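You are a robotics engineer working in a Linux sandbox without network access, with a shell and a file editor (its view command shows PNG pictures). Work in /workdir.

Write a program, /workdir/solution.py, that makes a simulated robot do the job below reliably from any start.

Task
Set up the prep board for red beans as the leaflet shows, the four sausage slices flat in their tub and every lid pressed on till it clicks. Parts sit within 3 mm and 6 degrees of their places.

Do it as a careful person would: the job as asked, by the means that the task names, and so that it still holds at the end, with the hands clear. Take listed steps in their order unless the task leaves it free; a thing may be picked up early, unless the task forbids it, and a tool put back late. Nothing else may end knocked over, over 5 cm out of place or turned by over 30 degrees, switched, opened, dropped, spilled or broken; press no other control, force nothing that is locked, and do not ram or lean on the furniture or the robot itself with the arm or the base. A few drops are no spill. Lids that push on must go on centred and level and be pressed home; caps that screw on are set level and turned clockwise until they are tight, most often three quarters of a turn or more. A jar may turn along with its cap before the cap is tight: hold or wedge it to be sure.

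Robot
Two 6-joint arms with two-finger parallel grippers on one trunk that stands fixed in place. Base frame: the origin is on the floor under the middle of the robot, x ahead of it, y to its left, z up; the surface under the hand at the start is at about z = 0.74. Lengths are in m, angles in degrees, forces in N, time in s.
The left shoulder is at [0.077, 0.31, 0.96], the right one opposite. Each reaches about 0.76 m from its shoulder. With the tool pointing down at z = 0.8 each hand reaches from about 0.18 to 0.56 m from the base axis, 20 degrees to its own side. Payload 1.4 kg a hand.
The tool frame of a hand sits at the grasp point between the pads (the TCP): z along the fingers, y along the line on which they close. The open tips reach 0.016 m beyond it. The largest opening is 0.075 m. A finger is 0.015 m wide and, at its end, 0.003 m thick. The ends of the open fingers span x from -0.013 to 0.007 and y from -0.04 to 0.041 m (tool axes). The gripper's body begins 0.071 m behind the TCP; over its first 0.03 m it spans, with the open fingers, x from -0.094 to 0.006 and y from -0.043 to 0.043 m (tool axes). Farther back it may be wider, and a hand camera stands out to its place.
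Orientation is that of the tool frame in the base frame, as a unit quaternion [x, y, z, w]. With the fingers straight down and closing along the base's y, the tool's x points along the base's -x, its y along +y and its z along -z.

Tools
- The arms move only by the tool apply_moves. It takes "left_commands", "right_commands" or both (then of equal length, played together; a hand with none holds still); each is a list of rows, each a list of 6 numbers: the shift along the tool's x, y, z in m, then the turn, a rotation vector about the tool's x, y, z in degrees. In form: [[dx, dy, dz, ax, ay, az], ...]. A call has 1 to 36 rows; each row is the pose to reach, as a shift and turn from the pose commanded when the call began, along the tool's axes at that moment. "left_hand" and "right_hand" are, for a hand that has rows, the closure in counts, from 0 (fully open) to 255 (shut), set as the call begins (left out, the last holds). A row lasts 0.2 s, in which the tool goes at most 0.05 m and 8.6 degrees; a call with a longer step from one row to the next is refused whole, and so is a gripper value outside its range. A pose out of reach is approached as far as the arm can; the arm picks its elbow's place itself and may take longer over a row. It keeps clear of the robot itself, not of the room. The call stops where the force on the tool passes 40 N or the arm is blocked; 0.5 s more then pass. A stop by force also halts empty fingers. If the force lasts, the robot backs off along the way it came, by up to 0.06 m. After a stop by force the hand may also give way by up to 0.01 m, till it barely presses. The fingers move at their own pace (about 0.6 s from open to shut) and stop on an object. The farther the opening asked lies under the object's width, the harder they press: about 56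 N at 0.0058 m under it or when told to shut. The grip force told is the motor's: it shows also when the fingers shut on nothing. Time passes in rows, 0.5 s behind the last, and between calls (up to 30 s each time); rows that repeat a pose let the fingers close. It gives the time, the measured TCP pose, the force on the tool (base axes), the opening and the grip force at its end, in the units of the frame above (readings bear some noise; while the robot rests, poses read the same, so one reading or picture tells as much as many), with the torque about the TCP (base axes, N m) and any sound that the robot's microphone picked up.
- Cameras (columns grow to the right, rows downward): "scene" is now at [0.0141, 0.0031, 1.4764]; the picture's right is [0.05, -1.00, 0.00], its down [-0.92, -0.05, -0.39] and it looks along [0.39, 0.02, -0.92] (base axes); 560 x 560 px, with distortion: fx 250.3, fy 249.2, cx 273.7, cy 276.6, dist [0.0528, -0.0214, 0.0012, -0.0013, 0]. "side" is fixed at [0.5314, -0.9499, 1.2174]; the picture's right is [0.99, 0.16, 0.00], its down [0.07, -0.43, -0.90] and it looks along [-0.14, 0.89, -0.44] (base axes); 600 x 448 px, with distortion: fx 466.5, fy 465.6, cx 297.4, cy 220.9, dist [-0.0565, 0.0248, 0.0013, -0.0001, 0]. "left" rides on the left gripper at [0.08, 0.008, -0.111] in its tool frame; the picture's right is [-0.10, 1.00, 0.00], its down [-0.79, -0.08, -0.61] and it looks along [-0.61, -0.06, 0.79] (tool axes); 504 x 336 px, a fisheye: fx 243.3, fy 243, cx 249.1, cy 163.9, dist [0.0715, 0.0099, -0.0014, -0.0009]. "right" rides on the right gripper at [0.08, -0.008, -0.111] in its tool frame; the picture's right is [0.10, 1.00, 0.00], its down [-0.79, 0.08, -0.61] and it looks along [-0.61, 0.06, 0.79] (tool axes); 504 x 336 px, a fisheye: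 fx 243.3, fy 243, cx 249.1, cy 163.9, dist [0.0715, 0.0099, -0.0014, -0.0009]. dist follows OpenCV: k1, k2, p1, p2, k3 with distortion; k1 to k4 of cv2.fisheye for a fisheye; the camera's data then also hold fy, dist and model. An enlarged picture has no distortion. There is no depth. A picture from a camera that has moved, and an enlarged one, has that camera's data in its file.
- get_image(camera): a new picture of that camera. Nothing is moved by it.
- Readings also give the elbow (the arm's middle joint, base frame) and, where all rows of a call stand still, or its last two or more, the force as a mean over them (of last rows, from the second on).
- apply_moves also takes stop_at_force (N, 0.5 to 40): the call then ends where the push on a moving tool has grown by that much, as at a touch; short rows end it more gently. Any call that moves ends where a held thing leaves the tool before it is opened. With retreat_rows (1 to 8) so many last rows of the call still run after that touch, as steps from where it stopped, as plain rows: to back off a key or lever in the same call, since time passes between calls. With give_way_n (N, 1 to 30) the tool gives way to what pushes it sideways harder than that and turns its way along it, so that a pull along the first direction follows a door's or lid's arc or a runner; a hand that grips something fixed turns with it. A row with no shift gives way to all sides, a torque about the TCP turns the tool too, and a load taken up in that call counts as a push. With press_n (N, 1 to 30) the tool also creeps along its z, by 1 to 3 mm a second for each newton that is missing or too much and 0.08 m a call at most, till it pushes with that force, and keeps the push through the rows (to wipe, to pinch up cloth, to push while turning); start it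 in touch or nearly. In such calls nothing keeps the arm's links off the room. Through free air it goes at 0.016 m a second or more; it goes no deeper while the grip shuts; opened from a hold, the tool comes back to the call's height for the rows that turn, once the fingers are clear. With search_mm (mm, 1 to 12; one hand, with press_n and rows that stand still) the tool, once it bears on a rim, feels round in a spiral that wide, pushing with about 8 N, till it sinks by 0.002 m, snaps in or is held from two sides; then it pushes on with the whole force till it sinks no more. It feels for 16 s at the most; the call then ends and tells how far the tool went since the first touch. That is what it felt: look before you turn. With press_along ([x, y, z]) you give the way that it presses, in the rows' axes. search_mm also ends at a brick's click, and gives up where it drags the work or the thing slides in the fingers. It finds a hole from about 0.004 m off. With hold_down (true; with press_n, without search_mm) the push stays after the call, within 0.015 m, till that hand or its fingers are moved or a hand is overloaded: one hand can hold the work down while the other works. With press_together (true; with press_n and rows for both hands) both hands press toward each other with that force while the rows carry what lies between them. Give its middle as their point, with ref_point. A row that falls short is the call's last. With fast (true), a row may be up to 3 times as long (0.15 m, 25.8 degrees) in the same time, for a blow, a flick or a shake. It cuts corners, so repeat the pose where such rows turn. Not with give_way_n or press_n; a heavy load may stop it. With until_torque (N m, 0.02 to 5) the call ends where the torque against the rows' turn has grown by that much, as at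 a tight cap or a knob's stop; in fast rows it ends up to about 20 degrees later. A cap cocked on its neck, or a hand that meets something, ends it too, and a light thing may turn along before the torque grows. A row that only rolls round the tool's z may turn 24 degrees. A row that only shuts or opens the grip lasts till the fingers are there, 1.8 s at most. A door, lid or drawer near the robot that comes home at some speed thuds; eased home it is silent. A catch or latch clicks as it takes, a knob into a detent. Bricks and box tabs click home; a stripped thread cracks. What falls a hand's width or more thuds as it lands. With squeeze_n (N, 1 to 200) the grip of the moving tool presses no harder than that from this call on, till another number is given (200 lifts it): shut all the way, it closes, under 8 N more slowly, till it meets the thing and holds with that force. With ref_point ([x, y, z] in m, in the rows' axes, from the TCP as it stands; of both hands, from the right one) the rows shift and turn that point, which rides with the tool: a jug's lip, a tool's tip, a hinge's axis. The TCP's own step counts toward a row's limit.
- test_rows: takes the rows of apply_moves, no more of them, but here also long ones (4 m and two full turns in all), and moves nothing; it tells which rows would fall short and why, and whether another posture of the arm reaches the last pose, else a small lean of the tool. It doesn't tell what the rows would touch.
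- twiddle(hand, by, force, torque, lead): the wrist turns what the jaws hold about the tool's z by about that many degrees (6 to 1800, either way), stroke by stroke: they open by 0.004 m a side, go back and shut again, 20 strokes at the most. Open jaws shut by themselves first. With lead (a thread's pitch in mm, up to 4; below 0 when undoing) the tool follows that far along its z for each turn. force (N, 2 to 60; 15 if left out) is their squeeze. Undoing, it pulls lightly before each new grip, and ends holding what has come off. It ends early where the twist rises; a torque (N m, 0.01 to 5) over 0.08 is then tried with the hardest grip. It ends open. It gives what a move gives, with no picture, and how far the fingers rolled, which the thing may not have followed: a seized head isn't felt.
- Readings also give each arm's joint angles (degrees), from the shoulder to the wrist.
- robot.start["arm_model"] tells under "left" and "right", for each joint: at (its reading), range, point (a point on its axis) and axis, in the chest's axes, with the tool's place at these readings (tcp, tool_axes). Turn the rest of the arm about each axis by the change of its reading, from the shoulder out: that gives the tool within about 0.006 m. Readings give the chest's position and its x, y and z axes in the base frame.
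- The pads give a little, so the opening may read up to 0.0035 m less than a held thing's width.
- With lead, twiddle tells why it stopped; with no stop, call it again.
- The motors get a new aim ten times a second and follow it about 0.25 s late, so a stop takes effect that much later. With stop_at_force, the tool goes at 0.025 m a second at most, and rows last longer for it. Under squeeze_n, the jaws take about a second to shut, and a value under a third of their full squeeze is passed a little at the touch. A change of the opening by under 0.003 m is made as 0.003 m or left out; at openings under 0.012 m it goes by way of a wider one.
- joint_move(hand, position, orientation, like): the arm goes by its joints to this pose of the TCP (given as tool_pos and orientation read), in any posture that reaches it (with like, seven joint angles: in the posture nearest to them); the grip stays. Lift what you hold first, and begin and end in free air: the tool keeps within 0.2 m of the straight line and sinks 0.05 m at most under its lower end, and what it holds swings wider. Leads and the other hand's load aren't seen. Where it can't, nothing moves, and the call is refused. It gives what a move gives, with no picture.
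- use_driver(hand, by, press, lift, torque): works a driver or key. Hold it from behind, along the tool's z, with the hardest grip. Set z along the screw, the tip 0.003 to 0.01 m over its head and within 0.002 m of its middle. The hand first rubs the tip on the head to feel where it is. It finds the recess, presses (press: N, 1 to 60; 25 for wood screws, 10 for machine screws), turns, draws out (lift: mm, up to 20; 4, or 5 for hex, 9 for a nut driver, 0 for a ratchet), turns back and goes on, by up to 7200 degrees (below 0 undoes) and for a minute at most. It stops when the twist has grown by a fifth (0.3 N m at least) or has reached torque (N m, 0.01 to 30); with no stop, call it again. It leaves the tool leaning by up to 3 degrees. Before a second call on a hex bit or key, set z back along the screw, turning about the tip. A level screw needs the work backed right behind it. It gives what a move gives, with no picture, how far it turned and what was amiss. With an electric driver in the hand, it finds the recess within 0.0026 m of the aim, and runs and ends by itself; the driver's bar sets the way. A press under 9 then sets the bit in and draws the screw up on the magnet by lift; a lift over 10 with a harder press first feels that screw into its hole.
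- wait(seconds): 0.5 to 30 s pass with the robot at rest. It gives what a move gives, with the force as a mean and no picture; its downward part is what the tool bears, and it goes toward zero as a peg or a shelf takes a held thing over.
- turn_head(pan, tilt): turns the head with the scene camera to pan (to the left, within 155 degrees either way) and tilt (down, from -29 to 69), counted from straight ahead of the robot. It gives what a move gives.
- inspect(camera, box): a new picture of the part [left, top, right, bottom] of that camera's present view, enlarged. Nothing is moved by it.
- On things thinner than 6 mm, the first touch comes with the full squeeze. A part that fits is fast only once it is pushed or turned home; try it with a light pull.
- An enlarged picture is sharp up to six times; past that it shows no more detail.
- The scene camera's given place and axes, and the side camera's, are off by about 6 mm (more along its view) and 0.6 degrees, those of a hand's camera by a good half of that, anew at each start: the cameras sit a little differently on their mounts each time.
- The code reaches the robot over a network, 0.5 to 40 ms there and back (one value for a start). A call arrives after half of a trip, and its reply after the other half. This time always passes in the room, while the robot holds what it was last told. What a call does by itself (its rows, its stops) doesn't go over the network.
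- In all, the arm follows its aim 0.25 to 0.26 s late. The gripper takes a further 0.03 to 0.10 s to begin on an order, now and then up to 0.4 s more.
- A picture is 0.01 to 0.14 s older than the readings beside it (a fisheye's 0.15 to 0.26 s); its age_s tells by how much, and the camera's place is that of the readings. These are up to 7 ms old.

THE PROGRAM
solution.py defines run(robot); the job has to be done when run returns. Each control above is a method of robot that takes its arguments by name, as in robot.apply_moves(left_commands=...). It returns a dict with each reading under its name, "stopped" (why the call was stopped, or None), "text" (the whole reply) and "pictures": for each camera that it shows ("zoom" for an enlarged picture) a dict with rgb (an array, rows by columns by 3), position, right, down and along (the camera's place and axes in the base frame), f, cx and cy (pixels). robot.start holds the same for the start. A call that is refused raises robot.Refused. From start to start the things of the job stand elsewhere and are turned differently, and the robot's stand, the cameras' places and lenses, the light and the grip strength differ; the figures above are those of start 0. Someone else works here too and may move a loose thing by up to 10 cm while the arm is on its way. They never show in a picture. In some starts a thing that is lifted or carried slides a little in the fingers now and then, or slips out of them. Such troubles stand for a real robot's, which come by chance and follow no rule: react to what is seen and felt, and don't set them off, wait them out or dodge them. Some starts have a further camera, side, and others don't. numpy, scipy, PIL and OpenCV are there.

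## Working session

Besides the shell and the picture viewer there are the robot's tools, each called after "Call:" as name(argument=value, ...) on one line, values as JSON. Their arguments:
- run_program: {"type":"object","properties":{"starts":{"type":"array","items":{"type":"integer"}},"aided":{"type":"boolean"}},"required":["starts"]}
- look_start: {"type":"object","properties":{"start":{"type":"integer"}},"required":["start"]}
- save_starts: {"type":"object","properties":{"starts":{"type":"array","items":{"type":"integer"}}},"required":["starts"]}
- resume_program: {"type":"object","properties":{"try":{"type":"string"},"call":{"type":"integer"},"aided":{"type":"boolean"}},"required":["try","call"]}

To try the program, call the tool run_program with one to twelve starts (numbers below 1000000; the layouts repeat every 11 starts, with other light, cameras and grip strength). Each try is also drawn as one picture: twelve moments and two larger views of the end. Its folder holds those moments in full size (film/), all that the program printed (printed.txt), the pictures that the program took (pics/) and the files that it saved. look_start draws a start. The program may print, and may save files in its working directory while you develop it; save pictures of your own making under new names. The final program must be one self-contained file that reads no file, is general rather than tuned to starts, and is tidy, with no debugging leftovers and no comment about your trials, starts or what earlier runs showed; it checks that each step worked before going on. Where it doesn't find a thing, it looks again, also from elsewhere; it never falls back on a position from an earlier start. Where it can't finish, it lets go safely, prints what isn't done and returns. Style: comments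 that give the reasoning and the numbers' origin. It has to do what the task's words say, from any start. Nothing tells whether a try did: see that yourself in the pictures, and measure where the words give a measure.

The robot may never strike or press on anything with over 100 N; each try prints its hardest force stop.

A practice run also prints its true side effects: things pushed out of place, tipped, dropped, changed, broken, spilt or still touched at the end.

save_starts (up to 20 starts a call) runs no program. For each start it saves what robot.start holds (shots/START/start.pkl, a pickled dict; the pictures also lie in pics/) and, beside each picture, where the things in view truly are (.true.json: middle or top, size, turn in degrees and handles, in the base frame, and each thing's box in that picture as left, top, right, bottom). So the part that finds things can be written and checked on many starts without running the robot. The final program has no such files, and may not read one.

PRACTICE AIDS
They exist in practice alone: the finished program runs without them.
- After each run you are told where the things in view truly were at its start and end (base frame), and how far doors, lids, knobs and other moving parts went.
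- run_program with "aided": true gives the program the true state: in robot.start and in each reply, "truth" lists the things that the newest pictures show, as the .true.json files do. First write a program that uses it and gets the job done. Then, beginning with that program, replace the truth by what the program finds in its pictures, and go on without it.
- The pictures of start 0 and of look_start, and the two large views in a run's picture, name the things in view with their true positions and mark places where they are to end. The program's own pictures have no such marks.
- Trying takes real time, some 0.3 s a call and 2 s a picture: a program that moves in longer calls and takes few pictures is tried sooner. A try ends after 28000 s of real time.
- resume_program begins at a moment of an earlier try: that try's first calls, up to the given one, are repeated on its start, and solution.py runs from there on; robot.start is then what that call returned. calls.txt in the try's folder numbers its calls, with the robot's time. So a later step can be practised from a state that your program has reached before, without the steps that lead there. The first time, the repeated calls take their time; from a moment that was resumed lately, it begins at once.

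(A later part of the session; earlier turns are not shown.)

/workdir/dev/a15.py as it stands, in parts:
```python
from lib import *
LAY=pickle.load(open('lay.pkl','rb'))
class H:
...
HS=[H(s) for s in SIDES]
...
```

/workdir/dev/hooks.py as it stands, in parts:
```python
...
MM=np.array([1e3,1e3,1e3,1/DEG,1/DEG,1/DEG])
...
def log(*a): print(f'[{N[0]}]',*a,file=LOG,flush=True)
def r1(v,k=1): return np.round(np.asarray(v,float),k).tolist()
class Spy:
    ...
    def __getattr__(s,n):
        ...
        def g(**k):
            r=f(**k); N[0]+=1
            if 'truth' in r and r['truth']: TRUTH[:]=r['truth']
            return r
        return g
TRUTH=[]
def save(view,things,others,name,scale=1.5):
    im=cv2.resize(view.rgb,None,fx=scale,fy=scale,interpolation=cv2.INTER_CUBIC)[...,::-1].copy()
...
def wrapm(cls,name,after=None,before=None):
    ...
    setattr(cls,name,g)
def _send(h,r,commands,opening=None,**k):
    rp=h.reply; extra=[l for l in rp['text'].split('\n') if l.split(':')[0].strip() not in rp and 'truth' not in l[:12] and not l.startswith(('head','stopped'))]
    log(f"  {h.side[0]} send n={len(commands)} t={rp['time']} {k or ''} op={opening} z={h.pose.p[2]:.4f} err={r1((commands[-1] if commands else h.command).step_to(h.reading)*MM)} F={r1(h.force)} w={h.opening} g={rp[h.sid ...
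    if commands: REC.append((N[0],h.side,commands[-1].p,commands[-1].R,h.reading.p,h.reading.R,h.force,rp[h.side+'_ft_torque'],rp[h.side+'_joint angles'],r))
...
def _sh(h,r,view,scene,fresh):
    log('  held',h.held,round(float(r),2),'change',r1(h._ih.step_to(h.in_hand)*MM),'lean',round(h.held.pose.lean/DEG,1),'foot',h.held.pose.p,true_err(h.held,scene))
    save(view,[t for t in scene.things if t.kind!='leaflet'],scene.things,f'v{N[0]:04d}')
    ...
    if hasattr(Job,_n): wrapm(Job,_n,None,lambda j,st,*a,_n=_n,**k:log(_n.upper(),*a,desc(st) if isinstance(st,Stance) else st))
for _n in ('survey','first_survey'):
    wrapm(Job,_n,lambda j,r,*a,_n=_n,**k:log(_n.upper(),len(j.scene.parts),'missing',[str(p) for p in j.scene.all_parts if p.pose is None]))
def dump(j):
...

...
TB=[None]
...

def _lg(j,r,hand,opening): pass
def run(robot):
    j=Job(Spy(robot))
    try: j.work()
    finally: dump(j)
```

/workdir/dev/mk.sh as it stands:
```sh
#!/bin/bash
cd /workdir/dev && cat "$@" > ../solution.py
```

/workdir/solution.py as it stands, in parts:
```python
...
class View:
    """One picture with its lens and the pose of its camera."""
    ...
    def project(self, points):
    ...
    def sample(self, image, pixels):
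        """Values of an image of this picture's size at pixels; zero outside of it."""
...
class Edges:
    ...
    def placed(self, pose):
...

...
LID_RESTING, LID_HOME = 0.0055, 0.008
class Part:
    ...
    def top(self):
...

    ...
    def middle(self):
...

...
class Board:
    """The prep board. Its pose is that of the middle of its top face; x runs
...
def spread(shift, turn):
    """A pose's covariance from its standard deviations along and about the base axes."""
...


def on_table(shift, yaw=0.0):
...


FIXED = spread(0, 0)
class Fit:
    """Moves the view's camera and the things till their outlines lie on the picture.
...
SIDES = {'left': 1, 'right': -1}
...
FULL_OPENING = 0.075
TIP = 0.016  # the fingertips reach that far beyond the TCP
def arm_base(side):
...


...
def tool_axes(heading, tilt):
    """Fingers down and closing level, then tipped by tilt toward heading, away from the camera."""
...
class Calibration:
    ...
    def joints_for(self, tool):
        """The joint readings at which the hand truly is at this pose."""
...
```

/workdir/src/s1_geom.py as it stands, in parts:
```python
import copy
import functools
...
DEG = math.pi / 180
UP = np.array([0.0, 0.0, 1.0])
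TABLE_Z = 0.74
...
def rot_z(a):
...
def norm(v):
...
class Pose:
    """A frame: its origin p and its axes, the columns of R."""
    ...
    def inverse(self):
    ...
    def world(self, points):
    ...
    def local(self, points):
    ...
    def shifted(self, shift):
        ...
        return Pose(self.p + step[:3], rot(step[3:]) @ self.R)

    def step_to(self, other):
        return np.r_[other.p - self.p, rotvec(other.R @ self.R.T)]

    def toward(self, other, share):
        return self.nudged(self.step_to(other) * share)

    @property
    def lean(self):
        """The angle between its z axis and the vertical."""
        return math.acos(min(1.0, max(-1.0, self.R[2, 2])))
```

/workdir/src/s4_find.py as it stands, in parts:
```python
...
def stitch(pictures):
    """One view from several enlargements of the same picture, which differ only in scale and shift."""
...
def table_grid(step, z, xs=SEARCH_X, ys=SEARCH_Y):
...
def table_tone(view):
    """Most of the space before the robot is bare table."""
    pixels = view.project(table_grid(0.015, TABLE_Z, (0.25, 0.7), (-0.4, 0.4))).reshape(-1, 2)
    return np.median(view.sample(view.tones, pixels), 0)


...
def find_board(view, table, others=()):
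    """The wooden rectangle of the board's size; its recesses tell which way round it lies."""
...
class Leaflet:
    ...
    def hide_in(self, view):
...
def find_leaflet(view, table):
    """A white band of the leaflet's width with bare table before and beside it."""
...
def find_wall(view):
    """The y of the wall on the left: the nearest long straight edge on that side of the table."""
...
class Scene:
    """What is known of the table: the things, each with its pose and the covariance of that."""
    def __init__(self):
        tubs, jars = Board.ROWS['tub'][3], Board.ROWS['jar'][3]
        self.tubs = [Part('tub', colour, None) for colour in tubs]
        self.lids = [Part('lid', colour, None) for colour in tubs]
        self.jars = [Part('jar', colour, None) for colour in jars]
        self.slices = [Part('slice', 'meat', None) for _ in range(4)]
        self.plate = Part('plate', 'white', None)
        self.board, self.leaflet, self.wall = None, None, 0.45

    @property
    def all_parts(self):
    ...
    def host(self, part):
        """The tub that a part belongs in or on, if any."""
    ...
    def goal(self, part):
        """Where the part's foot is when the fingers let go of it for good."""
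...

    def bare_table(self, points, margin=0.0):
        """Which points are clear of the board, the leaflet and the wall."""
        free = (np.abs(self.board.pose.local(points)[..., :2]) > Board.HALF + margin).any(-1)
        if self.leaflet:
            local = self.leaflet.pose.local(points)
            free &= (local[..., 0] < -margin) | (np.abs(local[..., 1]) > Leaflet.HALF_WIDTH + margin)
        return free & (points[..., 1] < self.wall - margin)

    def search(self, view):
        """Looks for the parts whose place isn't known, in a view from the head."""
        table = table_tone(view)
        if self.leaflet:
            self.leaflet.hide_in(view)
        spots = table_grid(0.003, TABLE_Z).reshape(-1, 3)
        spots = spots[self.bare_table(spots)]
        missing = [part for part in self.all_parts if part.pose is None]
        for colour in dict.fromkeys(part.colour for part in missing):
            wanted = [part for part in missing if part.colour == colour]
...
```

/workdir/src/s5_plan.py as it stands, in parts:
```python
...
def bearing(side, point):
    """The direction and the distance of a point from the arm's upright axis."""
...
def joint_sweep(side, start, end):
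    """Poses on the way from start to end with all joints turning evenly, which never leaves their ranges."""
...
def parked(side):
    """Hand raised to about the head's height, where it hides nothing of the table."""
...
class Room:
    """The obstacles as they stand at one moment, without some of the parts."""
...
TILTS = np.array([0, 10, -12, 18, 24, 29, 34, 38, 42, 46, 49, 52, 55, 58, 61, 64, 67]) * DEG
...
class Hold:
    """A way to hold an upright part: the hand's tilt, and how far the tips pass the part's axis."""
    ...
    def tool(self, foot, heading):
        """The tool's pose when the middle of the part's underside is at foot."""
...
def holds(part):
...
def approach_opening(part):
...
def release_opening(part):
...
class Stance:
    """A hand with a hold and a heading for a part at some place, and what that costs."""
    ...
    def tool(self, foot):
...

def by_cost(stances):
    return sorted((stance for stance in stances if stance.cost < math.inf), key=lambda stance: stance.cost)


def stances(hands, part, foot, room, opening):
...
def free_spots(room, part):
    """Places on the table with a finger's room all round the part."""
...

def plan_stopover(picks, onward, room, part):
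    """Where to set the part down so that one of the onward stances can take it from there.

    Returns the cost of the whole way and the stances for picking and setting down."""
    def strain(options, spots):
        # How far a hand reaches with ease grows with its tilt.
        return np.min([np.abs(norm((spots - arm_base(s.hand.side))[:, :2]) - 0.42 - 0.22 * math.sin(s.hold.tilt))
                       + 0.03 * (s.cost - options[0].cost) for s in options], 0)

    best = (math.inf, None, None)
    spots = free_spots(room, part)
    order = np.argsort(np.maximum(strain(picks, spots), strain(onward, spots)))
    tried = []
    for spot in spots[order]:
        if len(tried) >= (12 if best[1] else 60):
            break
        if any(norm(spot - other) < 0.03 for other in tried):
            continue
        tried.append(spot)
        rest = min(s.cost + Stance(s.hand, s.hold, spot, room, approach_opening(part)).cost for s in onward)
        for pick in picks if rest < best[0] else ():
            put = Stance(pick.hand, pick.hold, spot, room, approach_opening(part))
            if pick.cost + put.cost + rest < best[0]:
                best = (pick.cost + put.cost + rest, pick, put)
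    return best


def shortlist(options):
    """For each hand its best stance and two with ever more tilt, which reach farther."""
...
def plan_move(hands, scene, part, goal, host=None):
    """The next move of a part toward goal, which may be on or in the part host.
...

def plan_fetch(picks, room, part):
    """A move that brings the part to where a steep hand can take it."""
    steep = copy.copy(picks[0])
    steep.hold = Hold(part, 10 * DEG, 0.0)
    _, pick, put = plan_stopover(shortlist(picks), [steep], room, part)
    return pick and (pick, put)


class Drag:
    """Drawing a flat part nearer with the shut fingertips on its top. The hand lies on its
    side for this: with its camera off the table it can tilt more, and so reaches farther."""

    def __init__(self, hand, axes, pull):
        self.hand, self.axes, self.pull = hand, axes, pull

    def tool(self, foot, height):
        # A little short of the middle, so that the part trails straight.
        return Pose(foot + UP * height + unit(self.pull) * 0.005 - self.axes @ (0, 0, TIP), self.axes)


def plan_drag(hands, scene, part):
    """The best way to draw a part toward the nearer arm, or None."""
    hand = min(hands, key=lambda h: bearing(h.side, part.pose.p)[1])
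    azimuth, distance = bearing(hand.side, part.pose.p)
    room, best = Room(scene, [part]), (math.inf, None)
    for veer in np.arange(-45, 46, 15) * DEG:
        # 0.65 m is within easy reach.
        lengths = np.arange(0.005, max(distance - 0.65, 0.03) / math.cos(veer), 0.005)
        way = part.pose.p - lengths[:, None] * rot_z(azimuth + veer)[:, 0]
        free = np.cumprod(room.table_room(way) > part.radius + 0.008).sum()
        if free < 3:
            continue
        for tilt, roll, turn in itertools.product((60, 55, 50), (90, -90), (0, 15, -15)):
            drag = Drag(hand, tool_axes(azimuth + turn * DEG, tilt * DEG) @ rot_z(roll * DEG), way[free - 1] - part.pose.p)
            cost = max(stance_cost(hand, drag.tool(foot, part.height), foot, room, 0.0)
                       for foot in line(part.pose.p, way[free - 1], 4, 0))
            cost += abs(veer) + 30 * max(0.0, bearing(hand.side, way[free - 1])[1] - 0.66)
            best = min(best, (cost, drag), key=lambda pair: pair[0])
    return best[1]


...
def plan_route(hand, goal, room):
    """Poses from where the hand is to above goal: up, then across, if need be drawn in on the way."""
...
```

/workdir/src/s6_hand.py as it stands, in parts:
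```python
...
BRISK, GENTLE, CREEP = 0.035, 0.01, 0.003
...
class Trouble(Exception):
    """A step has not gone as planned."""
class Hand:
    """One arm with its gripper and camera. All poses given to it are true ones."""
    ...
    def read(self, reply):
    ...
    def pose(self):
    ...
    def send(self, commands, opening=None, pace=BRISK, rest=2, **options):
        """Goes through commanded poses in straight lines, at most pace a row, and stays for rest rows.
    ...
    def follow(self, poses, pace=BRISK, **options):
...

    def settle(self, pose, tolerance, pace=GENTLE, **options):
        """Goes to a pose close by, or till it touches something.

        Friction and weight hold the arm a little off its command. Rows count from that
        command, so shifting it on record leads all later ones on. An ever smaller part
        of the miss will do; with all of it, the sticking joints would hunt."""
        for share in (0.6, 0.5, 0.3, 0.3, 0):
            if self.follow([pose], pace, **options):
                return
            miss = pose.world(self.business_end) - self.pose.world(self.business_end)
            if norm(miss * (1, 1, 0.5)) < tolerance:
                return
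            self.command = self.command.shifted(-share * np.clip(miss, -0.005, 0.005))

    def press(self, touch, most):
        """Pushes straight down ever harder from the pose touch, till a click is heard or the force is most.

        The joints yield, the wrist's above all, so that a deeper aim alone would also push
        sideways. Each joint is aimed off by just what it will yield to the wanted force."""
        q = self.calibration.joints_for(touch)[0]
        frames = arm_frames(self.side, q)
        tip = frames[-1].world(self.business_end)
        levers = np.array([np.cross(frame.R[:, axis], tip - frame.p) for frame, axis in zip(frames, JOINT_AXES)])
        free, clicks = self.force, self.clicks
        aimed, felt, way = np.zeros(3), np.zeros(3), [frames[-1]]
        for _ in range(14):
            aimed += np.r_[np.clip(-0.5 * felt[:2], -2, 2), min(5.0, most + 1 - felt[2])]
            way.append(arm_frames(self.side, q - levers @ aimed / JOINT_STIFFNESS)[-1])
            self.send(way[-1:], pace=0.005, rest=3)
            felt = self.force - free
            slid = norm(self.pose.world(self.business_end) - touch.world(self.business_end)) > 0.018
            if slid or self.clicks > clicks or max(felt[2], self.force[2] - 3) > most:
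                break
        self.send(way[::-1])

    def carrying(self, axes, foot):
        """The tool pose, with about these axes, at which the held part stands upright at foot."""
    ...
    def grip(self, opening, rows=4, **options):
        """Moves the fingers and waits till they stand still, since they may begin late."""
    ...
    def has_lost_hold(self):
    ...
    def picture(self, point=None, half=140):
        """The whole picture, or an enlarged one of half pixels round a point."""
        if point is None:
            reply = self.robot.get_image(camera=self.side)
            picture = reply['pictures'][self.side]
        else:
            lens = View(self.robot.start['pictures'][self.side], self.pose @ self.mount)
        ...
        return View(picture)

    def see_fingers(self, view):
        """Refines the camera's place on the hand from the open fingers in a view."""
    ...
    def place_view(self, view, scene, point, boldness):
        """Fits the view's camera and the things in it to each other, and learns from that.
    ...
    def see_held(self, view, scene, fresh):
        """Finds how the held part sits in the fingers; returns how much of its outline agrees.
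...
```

```bash
cd /workdir; python3 - <<'EOF'
p='/workdir/src/s6_hand.py'; s=open(p).read()
a=s.index("    def settle(self"); b=s.index("    def press(")
s=s[:a]+'''    def settle(self, pose, tolerance, pace=GENTLE, **options):
        """Goes to a pose close by, or till it meets something; returns how far above the pose it ends.

        Friction and weight hold the arm a little off its command. Rows count from that
        command, so shifting it on record leads all later ones on. An ever smaller part
        of the miss will do; with all of it, the sticking joints would hunt."""
        miss = pose.world(self.business_end) - self.pose.world(self.business_end)
        for share in (0.6, 0.5, 0.3, 0.3, 0):
            touched = self.follow([pose], pace, **options)
            before, miss = miss, pose.world(self.business_end) - self.pose.world(self.business_end)
            if touched:
                # Friction alone can feel like a touch, but then the hand gets farther next time.
                if norm(miss) < 0.0045 or norm(miss - before) < 0.002:
                    break
            elif norm(miss * (1, 1, 0.5)) < tolerance:
                break
            else:
                self.command = self.command.shifted(-share * np.clip(miss, -0.005, 0.005))
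        return -miss[2]

    def lower(self, pose, force):
        """Lowers the held part till it stands; returns how far above pose that is."""
        return self.settle(pose.shifted(-0.0015 * UP), math.inf, CREEP, stop_at_force=force) - 0.0015

'''+s[b:]
open(p,'w').write(s)

p='/workdir/src/s5_plan.py'; s=open(p).read()
s=s.replace('''    room, best = Room(scene, [part]), (math.inf, None)
    for veer''','''    room, best = Room(scene, [part]), (math.inf, None)
    if part.kind not in ('lid', 'slice') or distance < 0.64:
        return None
    for veer''')
s=s.replace('''class Drag:''','''def plan_clearing(hands, scene, part):
    """A loose neighbour that keeps the hands from the part, and the move that sets it aside."""
    for other in sorted(scene.loose, key=lambda other: norm(other.pose.p - part.pose.p))[1:4]:
        if stances(hands, part, part.pose.p, Room(scene, [part, other]), approach_opening(part)):
            room = Room(scene, [other])
            picks = stances(hands, other, other.pose.p, room, approach_opening(other))
            move = picks and plan_fetch(picks, room, other, part.pose.p)
            if move:
                return other, move
    return None


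class Drag:''')
s=s.replace('''def plan_stopover(picks, onward, room, part):
    """Where to set the part down so that one of the onward stances can take it from there.
''','''def plan_stopover(picks, onward, room, part, away_from=None):
    """Where to set the part down so that one of the onward stances can take it from there.
''')
s=s.replace('''    spots = free_spots(room, part)
    order =''','''    spots = free_spots(room, part)
    if away_from is not None:
        spots = spots[norm(spots - away_from) > 0.13]
    order =''')
s=s.replace("def plan_fetch(picks, room, part):","def plan_fetch(picks, room, part, away_from=None):").replace("plan_stopover(shortlist(picks), [steep], room, part)","plan_stopover(shortlist(picks), [steep], room, part, away_from)")
open(p,'w').write(s)

p='/workdir/src/s4_find.py'; s=open(p).read()
s=s.replace('''    pixels = view.project(table_grid(0.015, TABLE_Z, (0.25, 0.7), (-0.4, 0.4))).reshape(-1, 2)
    return np.median(view.sample(view.tones, pixels), 0)''','''    pixels = view.project(table_grid(0.015, TABLE_Z, (0.25, 0.7), (-0.4, 0.4))).reshape(-1, 2)
    return np.median(view.sample(view.tones, pixels[view.sample(view.usable, pixels) > 0.99]), 0)''')
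s=s.replace('''        self.board, self.leaflet, self.wall = None, None, 0.45
''','''        self.board, self.leaflet, self.wall = None, None, 0.45
        self.placed, self.clicked = [], []
''')
s=s.replace('''    @property
    def things(self):''','''    @property
    def loose(self):
        """The job's parts that still lie about."""
        return [part for part in self.parts if part not in self.placed and part is not self.plate]

    @property
    def things(self):''')
s=s.replace('''    def bare_table(self''','''    def is_done(self, part):
        return part in (self.clicked if part.kind == 'lid' else self.placed)

    def forget(self, part):
        """The part's place is no longer known."""
        part.pose = None
        for record in (self.placed, self.clicked):
            if part in record:
                record.remove(part)

    def review(self, view):
        """Checks in a view from the head that the things are still where they were."""
        def shift_of(thing, doubt):
            before = thing.pose
            fit = Fit(view, {thing: doubt}, self.things, reach=0.8 * DEG)
            shift, thing.pose = norm(thing.pose.p - before.p), before
            return 0.0 if fit.seen[thing] < 0.25 else shift if fit.support[thing] > 0.35 else math.inf

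        if self.leaflet:
            self.leaflet.hide_in(view)
        found = shift_of(self.board, on_table(0.006, DEG)) > 0.008 and find_board(view, table_tone(view))
        if found:
            motion = found.pose @ self.board.pose.inverse()
            for thing in [self.board] + self.placed:
                thing.pose = motion @ thing.pose
        for part in self.parts:
            # Of a closed tub only its lid shows well, and of what it holds nothing.
            covered = part in self.placed and (part.kind == 'slice' or part in map(self.host, set(self.lids) & set(self.placed)))
            if not covered and shift_of(part, on_table(0.006)) > 0.01:
                self.forget(part)

    def bare_table(self''')
s=s.replace('"""Looks for the parts whose place isn\'t known, in a view from the head."""','"""Looks for the parts whose place isn\'t known."""')
open(p,'w').write(s)
EOF
cat > src/s7_job.py <<'EOF'
# ---------------------------------------------------------------------------
# The job
# ---------------------------------------------------------------------------

# Soft food dents from 7 N on; the plastic parts weigh under 1 N.
SQUEEZE = {'tub': 15, 'jar': 15, 'lid': 15, 'slice': 4}
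# Push fits take up to about 25 N; the robot stops by itself at 40 N.
LID_FORCE = 32
# A part takes up to five moves if all goes well: drawing in, two stopovers, placing, pressing.
MOST_MOVES = 12


class Job:

    def __init__(self, robot):
        self.robot = robot
        self.scene = Scene()
        self.hands = [Hand(robot, side) for side in SIDES]
        self.out = None  # the hand that is over the table
        self.hold = None  # how it holds what it holds
        self.moves, self.drags, self.presses = (collections.Counter() for _ in range(3))

    # --- Getting about -----------------------------------------------------

    def travel(self, hand, goal, opening=None):
        """Brings a hand above goal, the other one out of its way first."""
        if self.out not in (None, hand):
            self.park()
        self.out = hand
        route = plan_route(hand, goal, Room(self.scene, [hand.held]))
        if not route:
            raise Trouble(f'the {hand.side} hand has no free way to {goal.p.round(3)}')
        here = hand.pose
        if route[0].p[2] > here.p[2] + 0.002:
            # Slowly out of the narrow first, and the fingers move only once they are clear.
            hand.follow([here.shifted(UP * min(rise, route[0].p[2] - here.p[2]))
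                         for rise in (0.004, 0.01, 0.02, 0.04, 1)], rest=0)
        # A picture is up to 0.26 s old, so the soft wrist has to be at rest well before it.
        hand.follow(route[1:], rest=5, opening=opening)

    def park(self):
        if self.out:
            self.travel(self.out, parked(self.out.side))
            self.out = None

    # --- Looking -----------------------------------------------------------

    def head_view(self):
        """The head's whole picture, and a sharper one of the table made of three enlargements."""
        robot = self.robot
        whole = View(robot.get_image(camera='scene')['pictures']['scene'])
        pictures = []
        for y in (0.41, 0, -0.41):
            corners = whole.project(np.array([(x, y + dy, z) for x, z in ((0.22, TABLE_Z), (0.83, 0.8))
                                              for dy in (-0.27, 0.27)]))
            box = np.r_[np.maximum(corners.min(0), 0), np.minimum(corners.max(0), whole.size)]
            pictures.append(robot.inspect(camera='scene', box=[int(v) for v in box])['pictures']['zoom'])
        return whole, stitch(pictures)

    def first_survey(self):
        scene = self.scene
        for hand in self.hands:
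            hand.send(joint_sweep(hand.side, hand.reading, parked(hand.side)), FULL_OPENING)
        for pan, tilt in ((0, 58), (0, 50), (10, 62), (-10, 62)):
            self.robot.turn_head(pan=pan, tilt=tilt)
            self.robot.wait(seconds=0.5)
            whole, view = self.head_view()
            table = table_tone(view)
            scene.board, scene.leaflet = find_board(view, table), find_leaflet(view, table)
            if scene.board:
                scene.wall = find_wall(whole)
                return scene.search(view)
        raise Trouble('the prep board is not to be seen')

    def survey(self):
        self.park()
        _, view = self.head_view()
        self.scene.review(view)
        self.scene.search(view)

    def stand_over(self, hand, azimuth, distance, z, turn, tilt):
        """Brings the hand over the table and returns the point under it. Angles count toward its own side."""
        mirror = SIDES[hand.side] * DEG
        point = arm_base(hand.side) * (1, 1, 0) + rot_z(azimuth * mirror) @ (distance, 0, z)
        self.travel(hand, Pose(point, tool_axes((azimuth + turn) * mirror, tilt * DEG)), FULL_OPENING)
        return np.r_[point[:2], TABLE_Z]

    def calibrate(self, hand):
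        """Three views from unlike postures tell the joints' errors apart."""
        for posture in ((-35, 0.40, 0.93, 0, 15), (-30, 0.42, 0.90, 40, 10), (-15, 0.48, 0.90, -25, 35)):
            point = self.stand_over(hand, *posture)
            hand.see_fingers(hand.picture(hand.pose.p, 100))
            hand.place_view(hand.picture(), self.scene, point, 8)

    def seek(self, part):
        """Looks for a part with the head, then with the hands, which see behind things."""
        self.survey()
        for hand, azimuth, tilt in itertools.product(self.hands, (-40, -15, 10), (0, 25)):
            if part.pose is not None:
                return
            point = self.stand_over(hand, azimuth, 0.42, 1.02, 0, tilt)
            view = hand.picture()
            hand.place_view(view, self.scene, point, 8)
            self.scene.search(view)

    def look(self, hand, target, point, half=140, fresh=False):
        """Takes a picture round a point, where the target has to be, and learns from it."""
        for boldness in (5, 10, 10):
            view = hand.picture(point, half) if half else hand.picture()
            fit = hand.place_view(view, self.scene, point, boldness)
            there = target is None or fit and fit.support[target] > 0.3
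            if hand.held:
                hand.see_held(view, self.scene, fresh)
            if there and not hand.suspected:
                return
            # From a little higher there are other things in front and behind.
            hand.follow([hand.pose.shifted(UP * 0.02)], rest=5)
        hand.suspected = None
        if not there:
            raise Trouble(f'the {target} is not where it was')

    # --- Handling ----------------------------------------------------------

    def take(self, stance, part):
        hand, opening, depth = stance.hand, approach_opening(part), stance.hold.depth
        self.travel(hand, stance.tool(part.pose.p), opening)
        for half in (0, 140, 140, 140):
            self.look(hand, part, part.middle, half)
            hover = stance.tool(part.pose.p).shifted(UP * (depth + 0.012))
            if half and norm(hover.p - hand.pose.p) < 0.005:
                break
            hand.settle(hover, 0.003, rest=3)
        grasp = stance.tool(part.pose.p)
        hand.settle(grasp.shifted(UP * (depth + 0.005)), 0.0018)
        if hand.settle(grasp, 0.0015, 0.005, stop_at_force=8) > 0.45 * depth:
            raise Trouble(f'the fingers did not get down round the {part}')
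        hand.held, hand.in_hand, self.hold = part, hand.pose.inverse() @ part.pose, stance.hold
        hand.grip(0, 7, squeeze_n=SQUEEZE[part.kind])
        # Closing, the fingers push it to their middle.
        hand.in_hand = hand.pose.inverse() @ part.pose
        hand.in_hand.p[1] = 0
        if abs(hand.opening - 2 * part.radius) > 0.005:
            hand.grip(opening)
            hand.held = None
            raise Trouble(f'the fingers did not close on the {part}')

    def line_up(self, stance, target, aim, height):
        """Brings the held part level to this height over aim(), which pictures of the target refine.

        Returns the tool's pose with the part at the aim."""
        hand, part = stance.hand, stance.hand.held
        axes = stance.tool(aim()).R
        self.travel(hand, hand.carrying(axes, aim()))
        self.look(hand, target, aim(), 0, fresh=True)
        for _ in range(3):
            hand.settle(hand.carrying(axes, aim() + UP * (height + 0.006)), 0.003, rest=3)
            self.look(hand, target, aim())
            if norm((part.pose.p - aim())[:2]) < 0.004 and part.pose.lean < 2.5 * DEG:
                break
        hand.settle(hand.carrying(axes, aim() + UP * height), 0.0009, CREEP)
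        return hand.carrying(axes, aim())

    def let_go(self, hand, opening):
        part = hand.held
        if hand.has_lost_hold():
            raise Trouble(f'the {part} has left the fingers')
        hand.grip(opening)
        part.pose = Pose((hand.pose @ hand.in_hand).p)
        hand.held = None

    def set_down(self, stance):
        hand, part = stance.hand, stance.hand.held
        axes = stance.tool(stance.foot).R
        self.travel(hand, hand.carrying(axes, stance.foot))
        self.look(hand, None, stance.foot, 0, fresh=True)
        down = hand.carrying(axes, stance.foot)
        hand.settle(down.shifted(UP * 0.012), 0.002)
        hand.lower(down, 5)
        self.let_go(hand, approach_opening(part))
        part.pose.p[2], part.doubt = TABLE_Z, on_table(0.003)

    def seat(self, stance):
        hand, part, board = stance.hand, stance.hand.held, self.scene.board
        for _ in range(3):
            down = self.line_up(stance, board, lambda: board.seat(part), Board.DEPTH + 0.004)
            if hand.lower(down, 8) < Board.DEPTH / 2:
                self.let_go(hand, release_opening(part))
                part.pose, part.doubt = Pose(board.seat(part)), spread((0.0008, 0.0008, 0.0003), (DEG, DEG, 0))
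                return
        raise Trouble(f'the {part} does not go into its recess')

    def fill_in(self, stance):
        hand, part, scene = stance.hand, stance.hand.held, self.scene
        tub = scene.host(part)
        down = self.line_up(stance, tub, lambda: tub.top, 0.005)
        # Opened inside the tub's mouth, the fingertips would take hold of it.
        tips = down.world([(x, y, TIP) for x in (-0.0045, 0.007) for y in (-0.02, 0.02)])[:, 2].min()
        hand.settle(down.shifted(UP * (tub.top[2] + 0.0045 - tips)), 0.0009, CREEP)
        self.let_go(hand, release_opening(part))
        if hand.opening < release_opening(part) - 0.002:
            hand.grip(hand.opening - 0.006)
        below = sum(other in scene.placed for other in scene.slices)
        part.pose, part.doubt = Pose(tub.pose.p + UP * (0.003 + below * part.height)), FIXED

    def put_on(self, stance):
        hand, lid, scene = stance.hand, stance.hand.held, self.scene
        clicks = hand.clicks
        down = self.line_up(stance, scene.host(lid), lambda: scene.goal(lid), LID_RESTING + 0.004)
        hand.lower(down, 6)
        self.let_go(hand, release_opening(lid))
        lid.pose, lid.doubt = Pose(scene.goal(lid)), spread(0.001, (DEG, DEG, 0))
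        self.presses[lid] = 0
        if hand.clicks > clicks:
            scene.clicked.append(lid)

    def press_home(self, lid):
        """Presses on the lid's middle with the shut fingertips; held by its rim, it would slip first."""
        scene = self.scene
        self.presses[lid] += 1
        room = Room(scene, [lid, scene.host(lid)] + scene.slices)
        options = by_cost(Stance(hand, Hold(lid, tilt, 0.0, 0.0), lid.pose.p, room, 0.0)
                          for hand in self.hands for tilt in TILTS if tilt > 0)
        if not options:
            raise Trouble(f'no hand gets at the {lid} to press it')
        stance = min(options, key=lambda option: option.cost + 0.3 * (option.hand is not self.out))
        hand, clicks = stance.hand, stance.hand.clicks
        self.travel(hand, stance.tool(lid.pose.p), FULL_OPENING)
        self.look(hand, lid, lid.middle)
        hand.grip(0, squeeze_n=40)
        touch = stance.tool(lid.pose.p)
        hand.settle(touch.shifted(UP * 0.007), 0.0015)
        try:
            hand.press(touch.shifted(UP * 0.002), LID_FORCE)
        finally:
            if hand.clicks > clicks:
                scene.clicked.append(lid)
                lid.pose = Pose(scene.host(lid).top - LID_HOME * UP)
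        if lid not in scene.clicked:
            raise Trouble(f'the {lid} has not clicked')

    def draw_in(self, drag, part):
        hand = drag.hand
        self.drags[part] += 1
        self.travel(hand, drag.tool(part.pose.p, part.height), FULL_OPENING)
        self.look(hand, part, part.middle)
        hand.grip(0, squeeze_n=40)
        hand.settle(drag.tool(part.pose.p, part.height + 0.012), 0.002)
        # The wrist yields 1 mm to 0.4 N here, so this deep an aim presses with 2 to 3 N.
        on = drag.tool(part.pose.p, part.height - 0.006)
        hand.follow([on], CREEP)
        hand.follow([on.shifted(drag.pull * share) for share in np.linspace(0.2, 1, 5)], 0.005)
        part.pose = None
        self.survey()

    # --- The order of things -----------------------------------------------

    def carry(self, part, pick, put):
        scene = self.scene
        for_good = norm(put.foot - scene.goal(part)) < 0.01
        self.take(pick, part)
        if for_good:
            {'tub': self.seat, 'jar': self.seat, 'slice': self.fill_in, 'lid': self.put_on}[part.kind](put)
            scene.placed.append(part)
        else:
            self.set_down(put)

    def advance(self, todo):
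        """Makes one move that brings one of these parts on."""
        scene = self.scene
        for part in todo:
            if part in scene.placed:
                self.moves[part] += 1
                return self.press_home(part)
        for part in (part for part in todo if part.pose is not None):
            move = plan_move(self.hands, scene, part, scene.goal(part), scene.host(part))
            drag = (not move or move[0].stretched) and self.drags[part] < 3 and plan_drag(self.hands, scene, part)
            if move or drag:
                self.moves[part] += 1
                return self.draw_in(drag, part) if drag else self.carry(part, *move)
        part = todo[0]
        self.moves[part] += 3
        if part.pose is None:
            return self.seek(part)
        clearing = plan_clearing(self.hands, scene, part)
        if not clearing:
            raise Trouble(f'there is no way to bring the {part} to its place')
        self.carry(clearing[0], *clearing[1])

    def pending(self):
        """What is left to do of the first unfinished step of the leaflet."""
        scene = self.scene
        for parts in (scene.tubs, scene.slices, scene.lids, scene.jars):
            todo = [part for part in parts if not scene.is_done(part) and self.moves[part] < MOST_MOVES
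                    and scene.host(part) in scene.placed + [None]]
            if todo:
                # The hand reaches over the nearer places, so the farthest is filled first.
                return sorted(todo, key=lambda part: -min(bearing(side, scene.goal(part))[1] for side in SIDES))
        return []

    def free_hand(self):
        """Sets down on a free place whatever the hand still holds."""
        hand = self.out
        if not hand or not hand.held:
            return
        part = hand.held
        hand.send([])
        if hand.has_lost_hold():
            hand.held, part.pose = None, None
            return
        room = Room(self.scene, [part])
        spots = free_spots(room, part)
        for spot in spots[np.argsort(norm(spots - hand.pose.p))]:
            stance = Stance(hand, self.hold, spot, room, approach_opening(part))
            if stance.cost < self.hold.cost + 1:
                return self.set_down(stance)
        raise Trouble(f'there is no place to set the {part} down')

    def work(self):
        self.first_survey()
        for hand in self.hands[::-1]:
            self.calibrate(hand)
        # The head checks on everything after each step of the leaflet, and after any trouble.
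        step, setbacks = 'tub', 0
        while setbacks < 25:
            try:
                self.free_hand()
                todo = self.pending()
                if not todo or todo[0].kind != step:
                    self.survey()
                    todo = self.pending()
                    if not todo:
                        return
                    step = todo[0].kind
                self.advance(todo)
            except (Trouble, self.robot.Refused) as trouble:
                print(f'Trouble: {trouble}.')
                step, setbacks = None, setbacks + 1
EOF
sed -i 's/^import copy/import collections\nimport copy/' src/s1_geom.py
python3 - <<'EOF'
p='/workdir/dev/hooks.py'; s=open(p).read()
s=s.replace("""            if 'truth' in r and r['truth']: TRUTH[:]=r['truth']""","""            if 'truth' in r and r['truth']: TRUTH[:]=r['truth']; track(r['truth'])
            if r.get('heard') and n!='apply_moves': log('HEARD',n,r['heard'])""")
s=s.replace("TRUTH=[]\n","""TRUTH=[]; KNOWN=[]; JOB=[None]
def track(T):
    # logs true moves of things that no hand holds
    for t in T:
        c=np.array(t['centre']); same=[k for k in KNOWN if k['name']==t['name']]
        k=min(same,key=lambda k:norm(np.array(k['centre'])-c)) if same else None
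        if k is None or norm(np.array(k['centre'])-c)>.003 or abs((k.get('tilt') or 0)-(t.get('tilt') or 0))>8:
            j=JOB[0]; held=j and j.out and j.out.held
            if held and norm(j.out.pose.p-c)<.05:
                log('   TRUE in hand',t['name'],r1(j.out.pose.local((j.scene.board.pose@TB[0].inverse()).world(c))*1e3) if TB[0] else '','tilt',t.get('tilt')); continue
            if N[0]>12: log('   TRUE new place',t['name'],t['centre'],'tilt',t.get('tilt'),'nearest old',k and k['centre'])
            if k is not None and t['name'] not in('tub lid','thick sausage slice'): KNOWN.remove(k)
            KNOWN.append(t)
""")
s=s.replace("def _send(h,r,commands,opening=None,**k):","def _send(h,r,commands,opening=None,*a,**k):")
s=s.replace("""r or '',*[e[:200] for e in extra]""","""'TOUCH' if r else '',*[e[:200] for e in extra]""")
s=s.replace("log('  held',h.held,round(float(r),2),","log('  held',h.held,round(float(r),2),'SUSPECT '+str(r1(h._ih.step_to(h.suspected)*MM)) if h.suspected else '',")
s=s.replace("for _n in ('survey','first_survey'):","""wrapm(Job,'draw_in',None,lambda j,d,p:log('DRAW_IN',p,p.pose.p,d.hand.side,d.pull))
wrapm(Job,'seek',None,lambda j,p:log('SEEK',p))
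wrapm(Hand,'lower',lambda h,r,*a:log('  lower',h.held,'left',r1(r*1e3)))
wrapm(Scene,'forget',None,lambda sc,p:log('FORGET',p,p.pose.p,p in sc.placed))
def _rv(sc,view):
    pickle.dump(dict(n=N[0],png=cv2.imencode('.png',view.rgb)[1],usable=cv2.imencode('.png',view.usable.astype(np.uint8))[1],focal=view.focal,centre=view.centre,pose=(view.pose.p,view.pose.R),parts=[None if p.pose is None else (p.pose.p,p.pose.R,p.doubt) for p in sc.all_parts],placed=[sc.all_parts.index(p) for p in sc.placed],board=(sc.board.pose.p,sc.board.pose.R,sc.board.doubt),leaflet=sc.leaflet and (sc.leaflet.pose.p,sc.leaflet.pose.R),wall=sc.wall,truth=list(KNOWN)),open(f'head{N[0]:04d}.pkl','wb'))
wrapm(Scene,'review',None,_rv)
_print=print
def print(*a): log('PRINT',*a); _print(f'[{N[0]}]',*[str(x)[:150] for x in a])
for _n in ('survey','first_survey'):""")
a=s.index("def _lg(")
s=s[:a]+'''def run(robot):
    j=JOB[0]=Job(Spy(robot))
    try: j.work()
    finally:
        dump(j); log('END',[str(p) for p in j.scene.all_parts[1:] if not j.scene.is_done(p)])
'''
open(p,'w').write(s)
EOF
cd dev; ./mk.sh ../src/s*.py hooks.py; python3 -m pyflakes ../solution.py 2>&1 | head; python3 -c "
import sys; sys.path.insert(0,'/workdir'); import os; os.chdir('/tmp'); import solution"; cat > a23.py <<'EOF'
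from a15 import *
for s,L in enumerate(LAY):
    sc=scene(L)
    for p in sc.lids+sc.slices:
        if min(bearing(d,p.pose.p)[1] for d in SIDES)>.66:
            o=stances(HS,p,p.pose.p,Room(sc,[p]),approach_opening(p)); t0=time.time(); d=plan_drag(HS,sc,p)
            print(s,p,round(min(bearing(d,p.pose.p)[1] for d in SIDES),3),o and (round(o[0].hold.tilt/DEG),o[0].hold.bite,o[0].stretched),d and (d.pull,d.axes[:,2],round(d.hand.calibration.joints_for(d.tool(p.pose.p,p.height))[0][2]/DEG)),round(time.time()-t0,1))
EOF
python3 a23.py
```

```text
python3.13: No module named pyflakes
1 white lid 0.729 [] (array([-0.0748,  0.0057,  0.    ]), array([ 0.7727, -0.2718, -0.5736]), 49) 0.3
2 green lid 0.702 (55, 0.0024574561328669755, np.True_) (array([-0.049,  0.01 ,  0.   ]), array([ 0.7506, -0.1529, -0.6428]), 54) 0.3
3 green lid 0.694 (55, 0.0024574561328669755, np.False_) (array([-0.0397,  0.0053,  0.    ]), array([ 0.8123,  0.106 , -0.5736]), 53) 0.3
3 sausage slice 0.671 (49, 0.002264128740668316, np.False_) (array([-0.0142, -0.0374,  0.    ]), array([ 0.5939,  0.4838, -0.6428]), 59) 0.3
4 white lid 0.693 (52, 0.002364032260820166, np.False_) (array([-0.0383,  0.0114,  0.    ]), array([ 0.7657, -0.0218, -0.6428]), 46) 0.3
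7 green lid 0.678 (52, 0.002364032260820166, np.False_) (array([-0.0249,  0.0027,  0.    ]), array([ 0.7569,  0.1178, -0.6428]), 56) 0.3
8 yellow lid 0.665 (49, 0.002264128740668316, np.False_) (array([-0.0235, -0.0085,  0.    ]), array([ 0.6282,  0.4384, -0.6428]), 63) 0.3
8 red lid 0.664 (46, 0.0021580194010159533, np.False_) (array([-0.025 , -0.0014,  0.    ]), array([ 0.7501, -0.1556, -0.6428]), 64) 0.3
9 red lid 0.743 [] (array([-0.0862,  0.0257,  0.    ]), array([ 0.7375, -0.454 , -0.5   ]), 46) 0.3
9 sausage slice 0.701 (55, 0.0024574561328669755, np.False_) (array([-0.0492,  0.0089,  0.    ]), array([ 0.8164,  0.0675, -0.5736]), 48) 0.3
10 red lid 0.673 (49, 0.002264128740668316, np.False_) (array([-0.0248, -0.0028,  0.    ]), array([ 0.7614,  0.0844, -0.6428]), 70) 0.3
```

```bash
cd /workdir; python3 - <<'EOF'
p='/workdir/src/s5_plan.py'; s=open(p).read()
a=s.index("\n    @property\n    def stretched"); b=s.index("\n\ndef by_cost")
s=s[:a]+s[b:]
s=s.replace('''def plan_drag(hands, scene, part):
    """The best way to draw a part toward the nearer arm, or None."""''','''def plan_drag(hands, scene, part, beyond):
    """The best way to draw a flat part toward the nearer arm if it is beyond this distance, or None."""''')
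s=s.replace("or distance < 0.64:","or distance < beyond:")
open(p,'w').write(s)
p='/workdir/src/s7_job.py'; s=open(p).read()
s=s.replace('''            drag = (not move or move[0].stretched) and self.drags[part] < 3 and plan_drag(self.hands, scene, part)
''','''            # From 0.68 m on, a grasp needs a straight elbow, or the camera nearly on the table.
            drag = self.drags[part] < 3 and plan_drag(self.hands, scene, part, 0.68 if move else 0.62)
''')
open(p,'w').write(s)
EOF
cd dev; ./mk.sh ../src/s*.py hooks.py
```

```text
(no output)
```

Call:
run_program(starts=[12,20], aided=true)

```text
start 12: the program crashed; ended at 5 s after 1 calls; force stops 0; side effects: none; picture: runs/017_start12/film.png
truly, at the start (base frame, m): prep board middle [0.567, 0.129, 0.751], turned -90.0 degrees; celery tub middle [0.424, 0.383, 0.77], turned 139.0 degrees; pepper tub middle [0.387, 0.503, 0.77], turned 14.0 degrees; onion tub middle [0.686, 0.367, 0.77], turned -16.0 degrees; sausage tub middle [0.373, 0.243, 0.77], turned 48.0 degrees; cajun seasoning jar middle [0.47, 0.537, 0.768], turned 66.0 degrees; black pepper jar middle [0.503, 0.392, 0.768], turned 152.0 degrees; bouillon jar middle [0.5, 0.46, 0.768], turned -15.0 degrees; thyme jar middle [0.688, 0.041, 0.768], turned -123.0 degrees; thick sausage slice middle [0.337, 0.139, 0.746], turned 9.0 degrees; thick sausage slice middle [0.694, 0.161, 0.746], turned 26.0 degrees; thick sausage slice middle [0.356, -0.111, 0.746], turned 59.0 degrees; thick sausage slice middle [0.429, -0.405, 0.746], turned 142.0 degrees; tub lid middle [0.675, -0.1, 0.747], turned 106.0 degrees; tub lid middle [0.684, -0.248, 0.747], turned -145.0 degrees; tub lid middle [0.791, -0.363, 0.747], turned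 68.0 degrees
truly, at the end (base frame, m): prep board middle [0.567, 0.129, 0.751], turned -90.0 degrees; celery tub middle [0.424, 0.383, 0.77], turned 139.0 degrees; pepper tub middle [0.387, 0.503, 0.77], turned 14.0 degrees; onion tub middle [0.686, 0.367, 0.77], turned -16.0 degrees; sausage tub middle [0.373, 0.243, 0.77], turned 48.0 degrees; cajun seasoning jar middle [0.47, 0.537, 0.768], turned 66.0 degrees; black pepper jar middle [0.503, 0.392, 0.768], turned 152.0 degrees; bouillon jar middle [0.5, 0.46, 0.768], turned -15.0 degrees; thyme jar middle [0.688, 0.041, 0.768], turned -123.0 degrees; thick sausage slice middle [0.337, 0.139, 0.746], turned 9.0 degrees; thick sausage slice middle [0.694, 0.161, 0.746], turned 26.0 degrees; thick sausage slice middle [0.356, -0.111, 0.746], turned 59.0 degrees; thick sausage slice middle [0.429, -0.405, 0.746], turned 142.0 degrees; tub lid middle [0.675, -0.1, 0.747], turned 106.0 degrees; tub lid middle [0.684, -0.248, 0.747], turned -145.0 degrees; tub lid middle [0.791, -0.363, 0.747], turned 68.0 degrees
Traceback (most recent call last):
  File "solution.py", line 2113, in run
    try: j.work()
         ~~~~~~^^
  File "solution.py", line 1996, in work
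    self.first_survey()
    ~~~~~~~~~~~~~~~~~^^
  File "solution.py", line 2054, in g
    r=f(self,*a,**k)
  File "solution.py", line 1739, in first_survey
    hand.send(joint_sweep(hand.side, hand.reading, parked(hand.side)), FULL_OPENING)
    ~~~~~~~~~^^^^^^^^^^^^^^^^^^^^^^^^^^^^^^^^^^^^^^^^^^^^^^^^^^^^^^^^^^^^^^^^^^^^^^^
  File "solution.py", line 2055, in g
    if after: after(self,r,*a,**k)
              ~~~~~^^^^^^^^^^^^^^^
  File "solution.py", line 2060, in _send
    log(f"  {h.side[0]} send n={len(commands)} t={rp['time']} {k or ''} op={opening} z={h.pose.p[2]:.4f} err={r1((commands[-1] if commands else h.command).step_to(h.reading)*MM)} F={r1(h.force)} w={h.opening} g={rp[h.side+'_grip_force']}",'TOUCH' if r else '',*[e[:200] for e in extra],*[f'{k}={rp[k]}' for k in rp if 'sound' in k or 'heard' in k])
    ~~~^^^^^^^^^^^^^^^^^^^^^^^^^^^^^^^^^^^^^^^^^^^^^^^^^^^^^^^^^^^^^^^^^^^^^^^^^^^^^^^^^^^^^^^^^^^^^^^^^^^^^^^^^^^^^^^^^^^^^^^^^^^^^^^^^^^^^^^^^^^^^^^^^^^^^^^^^^^^^^^^^^^^^^^^^^^^^^^^^^^^^^^^^^^^^^^^^^^^^^^^^^^^^^^^^^^^^^^^^^^^^^^^^^^^^^^^^^^^^^^^^^^^^^^^^^^^^^^^^^^^^^^^^^^^^^^^^^^^^^^^^^^^^^^^^^^^^^^^^^^^^^^^^^^^^^^^^^^^^^^^^^^^^^^^^^^^^^^^^^^^^
  File "solution.py", line 2019, in log
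    def log(*a): print(f'[{N[0]}]',*a,file=LOG,flush=True)
                 ~~~~~^^^^^^^^^^^^^^^^^^^^^^^^^^^^^^^^^^^^
TypeError: print() got an unexpected keyword argument 'file'

During handling of the above exception, another exception occurred:

Traceback (most recent call last):
  File "solution.py", line 2115, in run
    dump(j); log('END',[str(p) for p in j.scene.all_parts[1:] if not j.scene.is_done(p)])
             ~~~^^^^^^^^^^^^^^^^^^^^^^^^^^^^^^^^^^^^^^^^^^^^^^^^^^^^^^^^^^^^^^^^^^^^^^^^^
  File "solution.py", line 2019, in log
    def log(*a): print(f'[{N[0]}]',*a,file=LOG,flush=True)
                 ~~~~~^^^^^^^^^^^^^^^^^^^^^^^^^^^^^^^^^^^^
TypeError: print() got an unexpected keyword argument 'file'

start 20: the program crashed; ended at 4 s after 1 calls; force stops 0; side effects: none; picture: runs/017_start20/film.png
truly, at the start (base frame, m): prep board middle [0.514, -0.135, 0.751], turned -94.0 degrees; celery tub middle [0.582, 0.08, 0.77], turned 179.0 degrees; pepper tub middle [0.521, 0.341, 0.77], turned -35.0 degrees; onion tub middle [0.353, 0.129, 0.77], turned -142.0 degrees; sausage tub middle [0.469, 0.117, 0.77], turned 102.0 degrees; cajun seasoning jar middle [0.32, 0.236, 0.768], turned 97.0 degrees; black pepper jar middle [0.558, 0.16, 0.768], turned -146.0 degrees; bouillon jar middle [0.667, 0.222, 0.768], turned -5.0 degrees; thyme jar middle [0.508, 0.254, 0.768], turned -37.0 degrees; thick sausage slice middle [0.747, -0.425, 0.746], turned -60.0 degrees; thick sausage slice middle [0.332, -0.344, 0.746], turned 25.0 degrees; thick sausage slice middle [0.435, -0.531, 0.746], turned 90.0 degrees; thick sausage slice middle [0.358, -0.003, 0.746], turned -89.0 degrees; tub lid middle [0.611, -0.369, 0.747], turned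 -88.0 degrees; tub lid middle [0.497, -0.652, 0.747], turned 45.0 degrees; tub lid middle [0.608, -0.65, 0.747], turned 83.0 degrees
truly, at the end (base frame, m): prep board middle [0.514, -0.135, 0.751], turned -94.0 degrees; celery tub middle [0.582, 0.08, 0.77], turned 179.0 degrees; pepper tub middle [0.521, 0.341, 0.77], turned -35.0 degrees; onion tub middle [0.353, 0.129, 0.77], turned -142.0 degrees; sausage tub middle [0.469, 0.117, 0.77], turned 102.0 degrees; cajun seasoning jar middle [0.32, 0.236, 0.768], turned 97.0 degrees; black pepper jar middle [0.558, 0.16, 0.768], turned -146.0 degrees; bouillon jar middle [0.667, 0.222, 0.768], turned -5.0 degrees; thyme jar middle [0.508, 0.254, 0.768], turned -37.0 degrees; thick sausage slice middle [0.747, -0.425, 0.746], turned -60.0 degrees; thick sausage slice middle [0.332, -0.344, 0.746], turned 25.0 degrees; thick sausage slice middle [0.435, -0.531, 0.746], turned 90.0 degrees; thick sausage slice middle [0.358, -0.003, 0.746], turned -89.0 degrees; tub lid middle [0.611, -0.369, 0.747], turned -88.0 degrees; tub lid middle [0.497, -0.652, 0.747], turned 45.0 degrees; tub lid middle [0.608, -0.65, 0.747], turned 83.0 degrees
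Traceback (most recent call last):
  File "solution.py", line 2113, in run
    try: j.work()
         ~~~~~~^^
  File "solution.py", line 1996, in work
    self.first_survey()
    ~~~~~~~~~~~~~~~~~^^
  File "solution.py", line 2054, in g
    r=f(self,*a,**k)
  File "solution.py", line 1739, in first_survey
    hand.send(joint_sweep(hand.side, hand.reading, parked(hand.side)), FULL_OPENING)
    ~~~~~~~~~^^^^^^^^^^^^^^^^^^^^^^^^^^^^^^^^^^^^^^^^^^^^^^^^^^^^^^^^^^^^^^^^^^^^^^^
  File "solution.py", line 2055, in g
    if after: after(self,r,*a,**k)
              ~~~~~^^^^^^^^^^^^^^^
  File "solution.py", line 2060, in _send
    log(f"  {h.side[0]} send n={len(commands)} t={rp['time']} {k or ''} op={opening} z={h.pose.p[2]:.4f} err={r1((commands[-1] if commands else h.command).step_to(h.reading)*MM)} F={r1(h.force)} w={h.opening} g={rp[h.side+'_grip_force']}",'TOUCH' if r else '',*[e[:200] for e in extra],*[f'{k}={rp[k]}' for k in rp if 'sound' in k or 'heard' in k])
    ~~~^^^^^^^^^^^^^^^^^^^^^^^^^^^^^^^^^^^^^^^^^^^^^^^^^^^^^^^^^^^^^^^^^^^^^^^^^^^^^^^^^^^^^^^^^^^^^^^^^^^^^^^^^^^^^^^^^^^^^^^^^^^^^^^^^^^^^^^^^^^^^^^^^^^^^^^^^^^^^^^^^^^^^^^^^^^^^^^^^^^^^^^^^^^^^^^^^^^^^^^^^^^^^^^^^^^^^^^^^^^^^^^^^^^^^^^^^^^^^^^^^^^^^^^^^^^^^^^^^^^^^^^^^^^^^^^^^^^^^^^^^^^^^^^^^^^^^^^^^^^^^^^^^^^^^^^^^^^^^^^^^^^^^^^^^^^^^^^^^^^^^
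  File "solution.py", line 2019, in log
    def log(*a): print(f'[{N[0]}]',*a,file=LOG,flush=True)
                 ~~~~~^^^^^^^^^^^^^^^^^^^^^^^^^^^^^^^^^^^^
TypeError: print() got an unexpected keyword argument 'file'

During handling of the above exception, another exception occurred:

Traceback (most recent call last):
  File "solution.py", line 2115, in run
    dump(j); log('END',[str(p) for p in j.scene.all_parts[1:] if not j.scene.is_done(p)])
             ~~~^^^^^^^^^^^^^^^^^^^^^^^^^^^^^^^^^^^^^^^^^^^^^^^^^^^^^^^^^^^^^^^^^^^^^^^^^
  File "solution.py", line 2019, in log
    def log(*a): print(f'[{N[0]}]',*a,file=LOG,flush=True)
                 ~~~~~^^^^^^^^^^^^^^^^^^^^^^^^^^^^^^^^^^^^
TypeError: print() got an unexpected keyword argument 'file'
```

```bash
cd /workdir/dev; python3 - <<'EOF'
p='hooks.py'; s=open(p).read()
s=s.replace("def log(*a): print(","_print=print\ndef log(*a): _print(").replace("_print=print\ndef print(","def print(")
s=s.replace("""    try: j.work()
    finally:""","""    try: j.work()
    except Exception as e:
        import traceback; log(traceback.format_exc()); _print('CRASH',repr(e)[:200])
    finally:""")
open(p,'w').write(s)
EOF
./mk.sh ../src/s*.py hooks.py
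```

```text
(no output)
```

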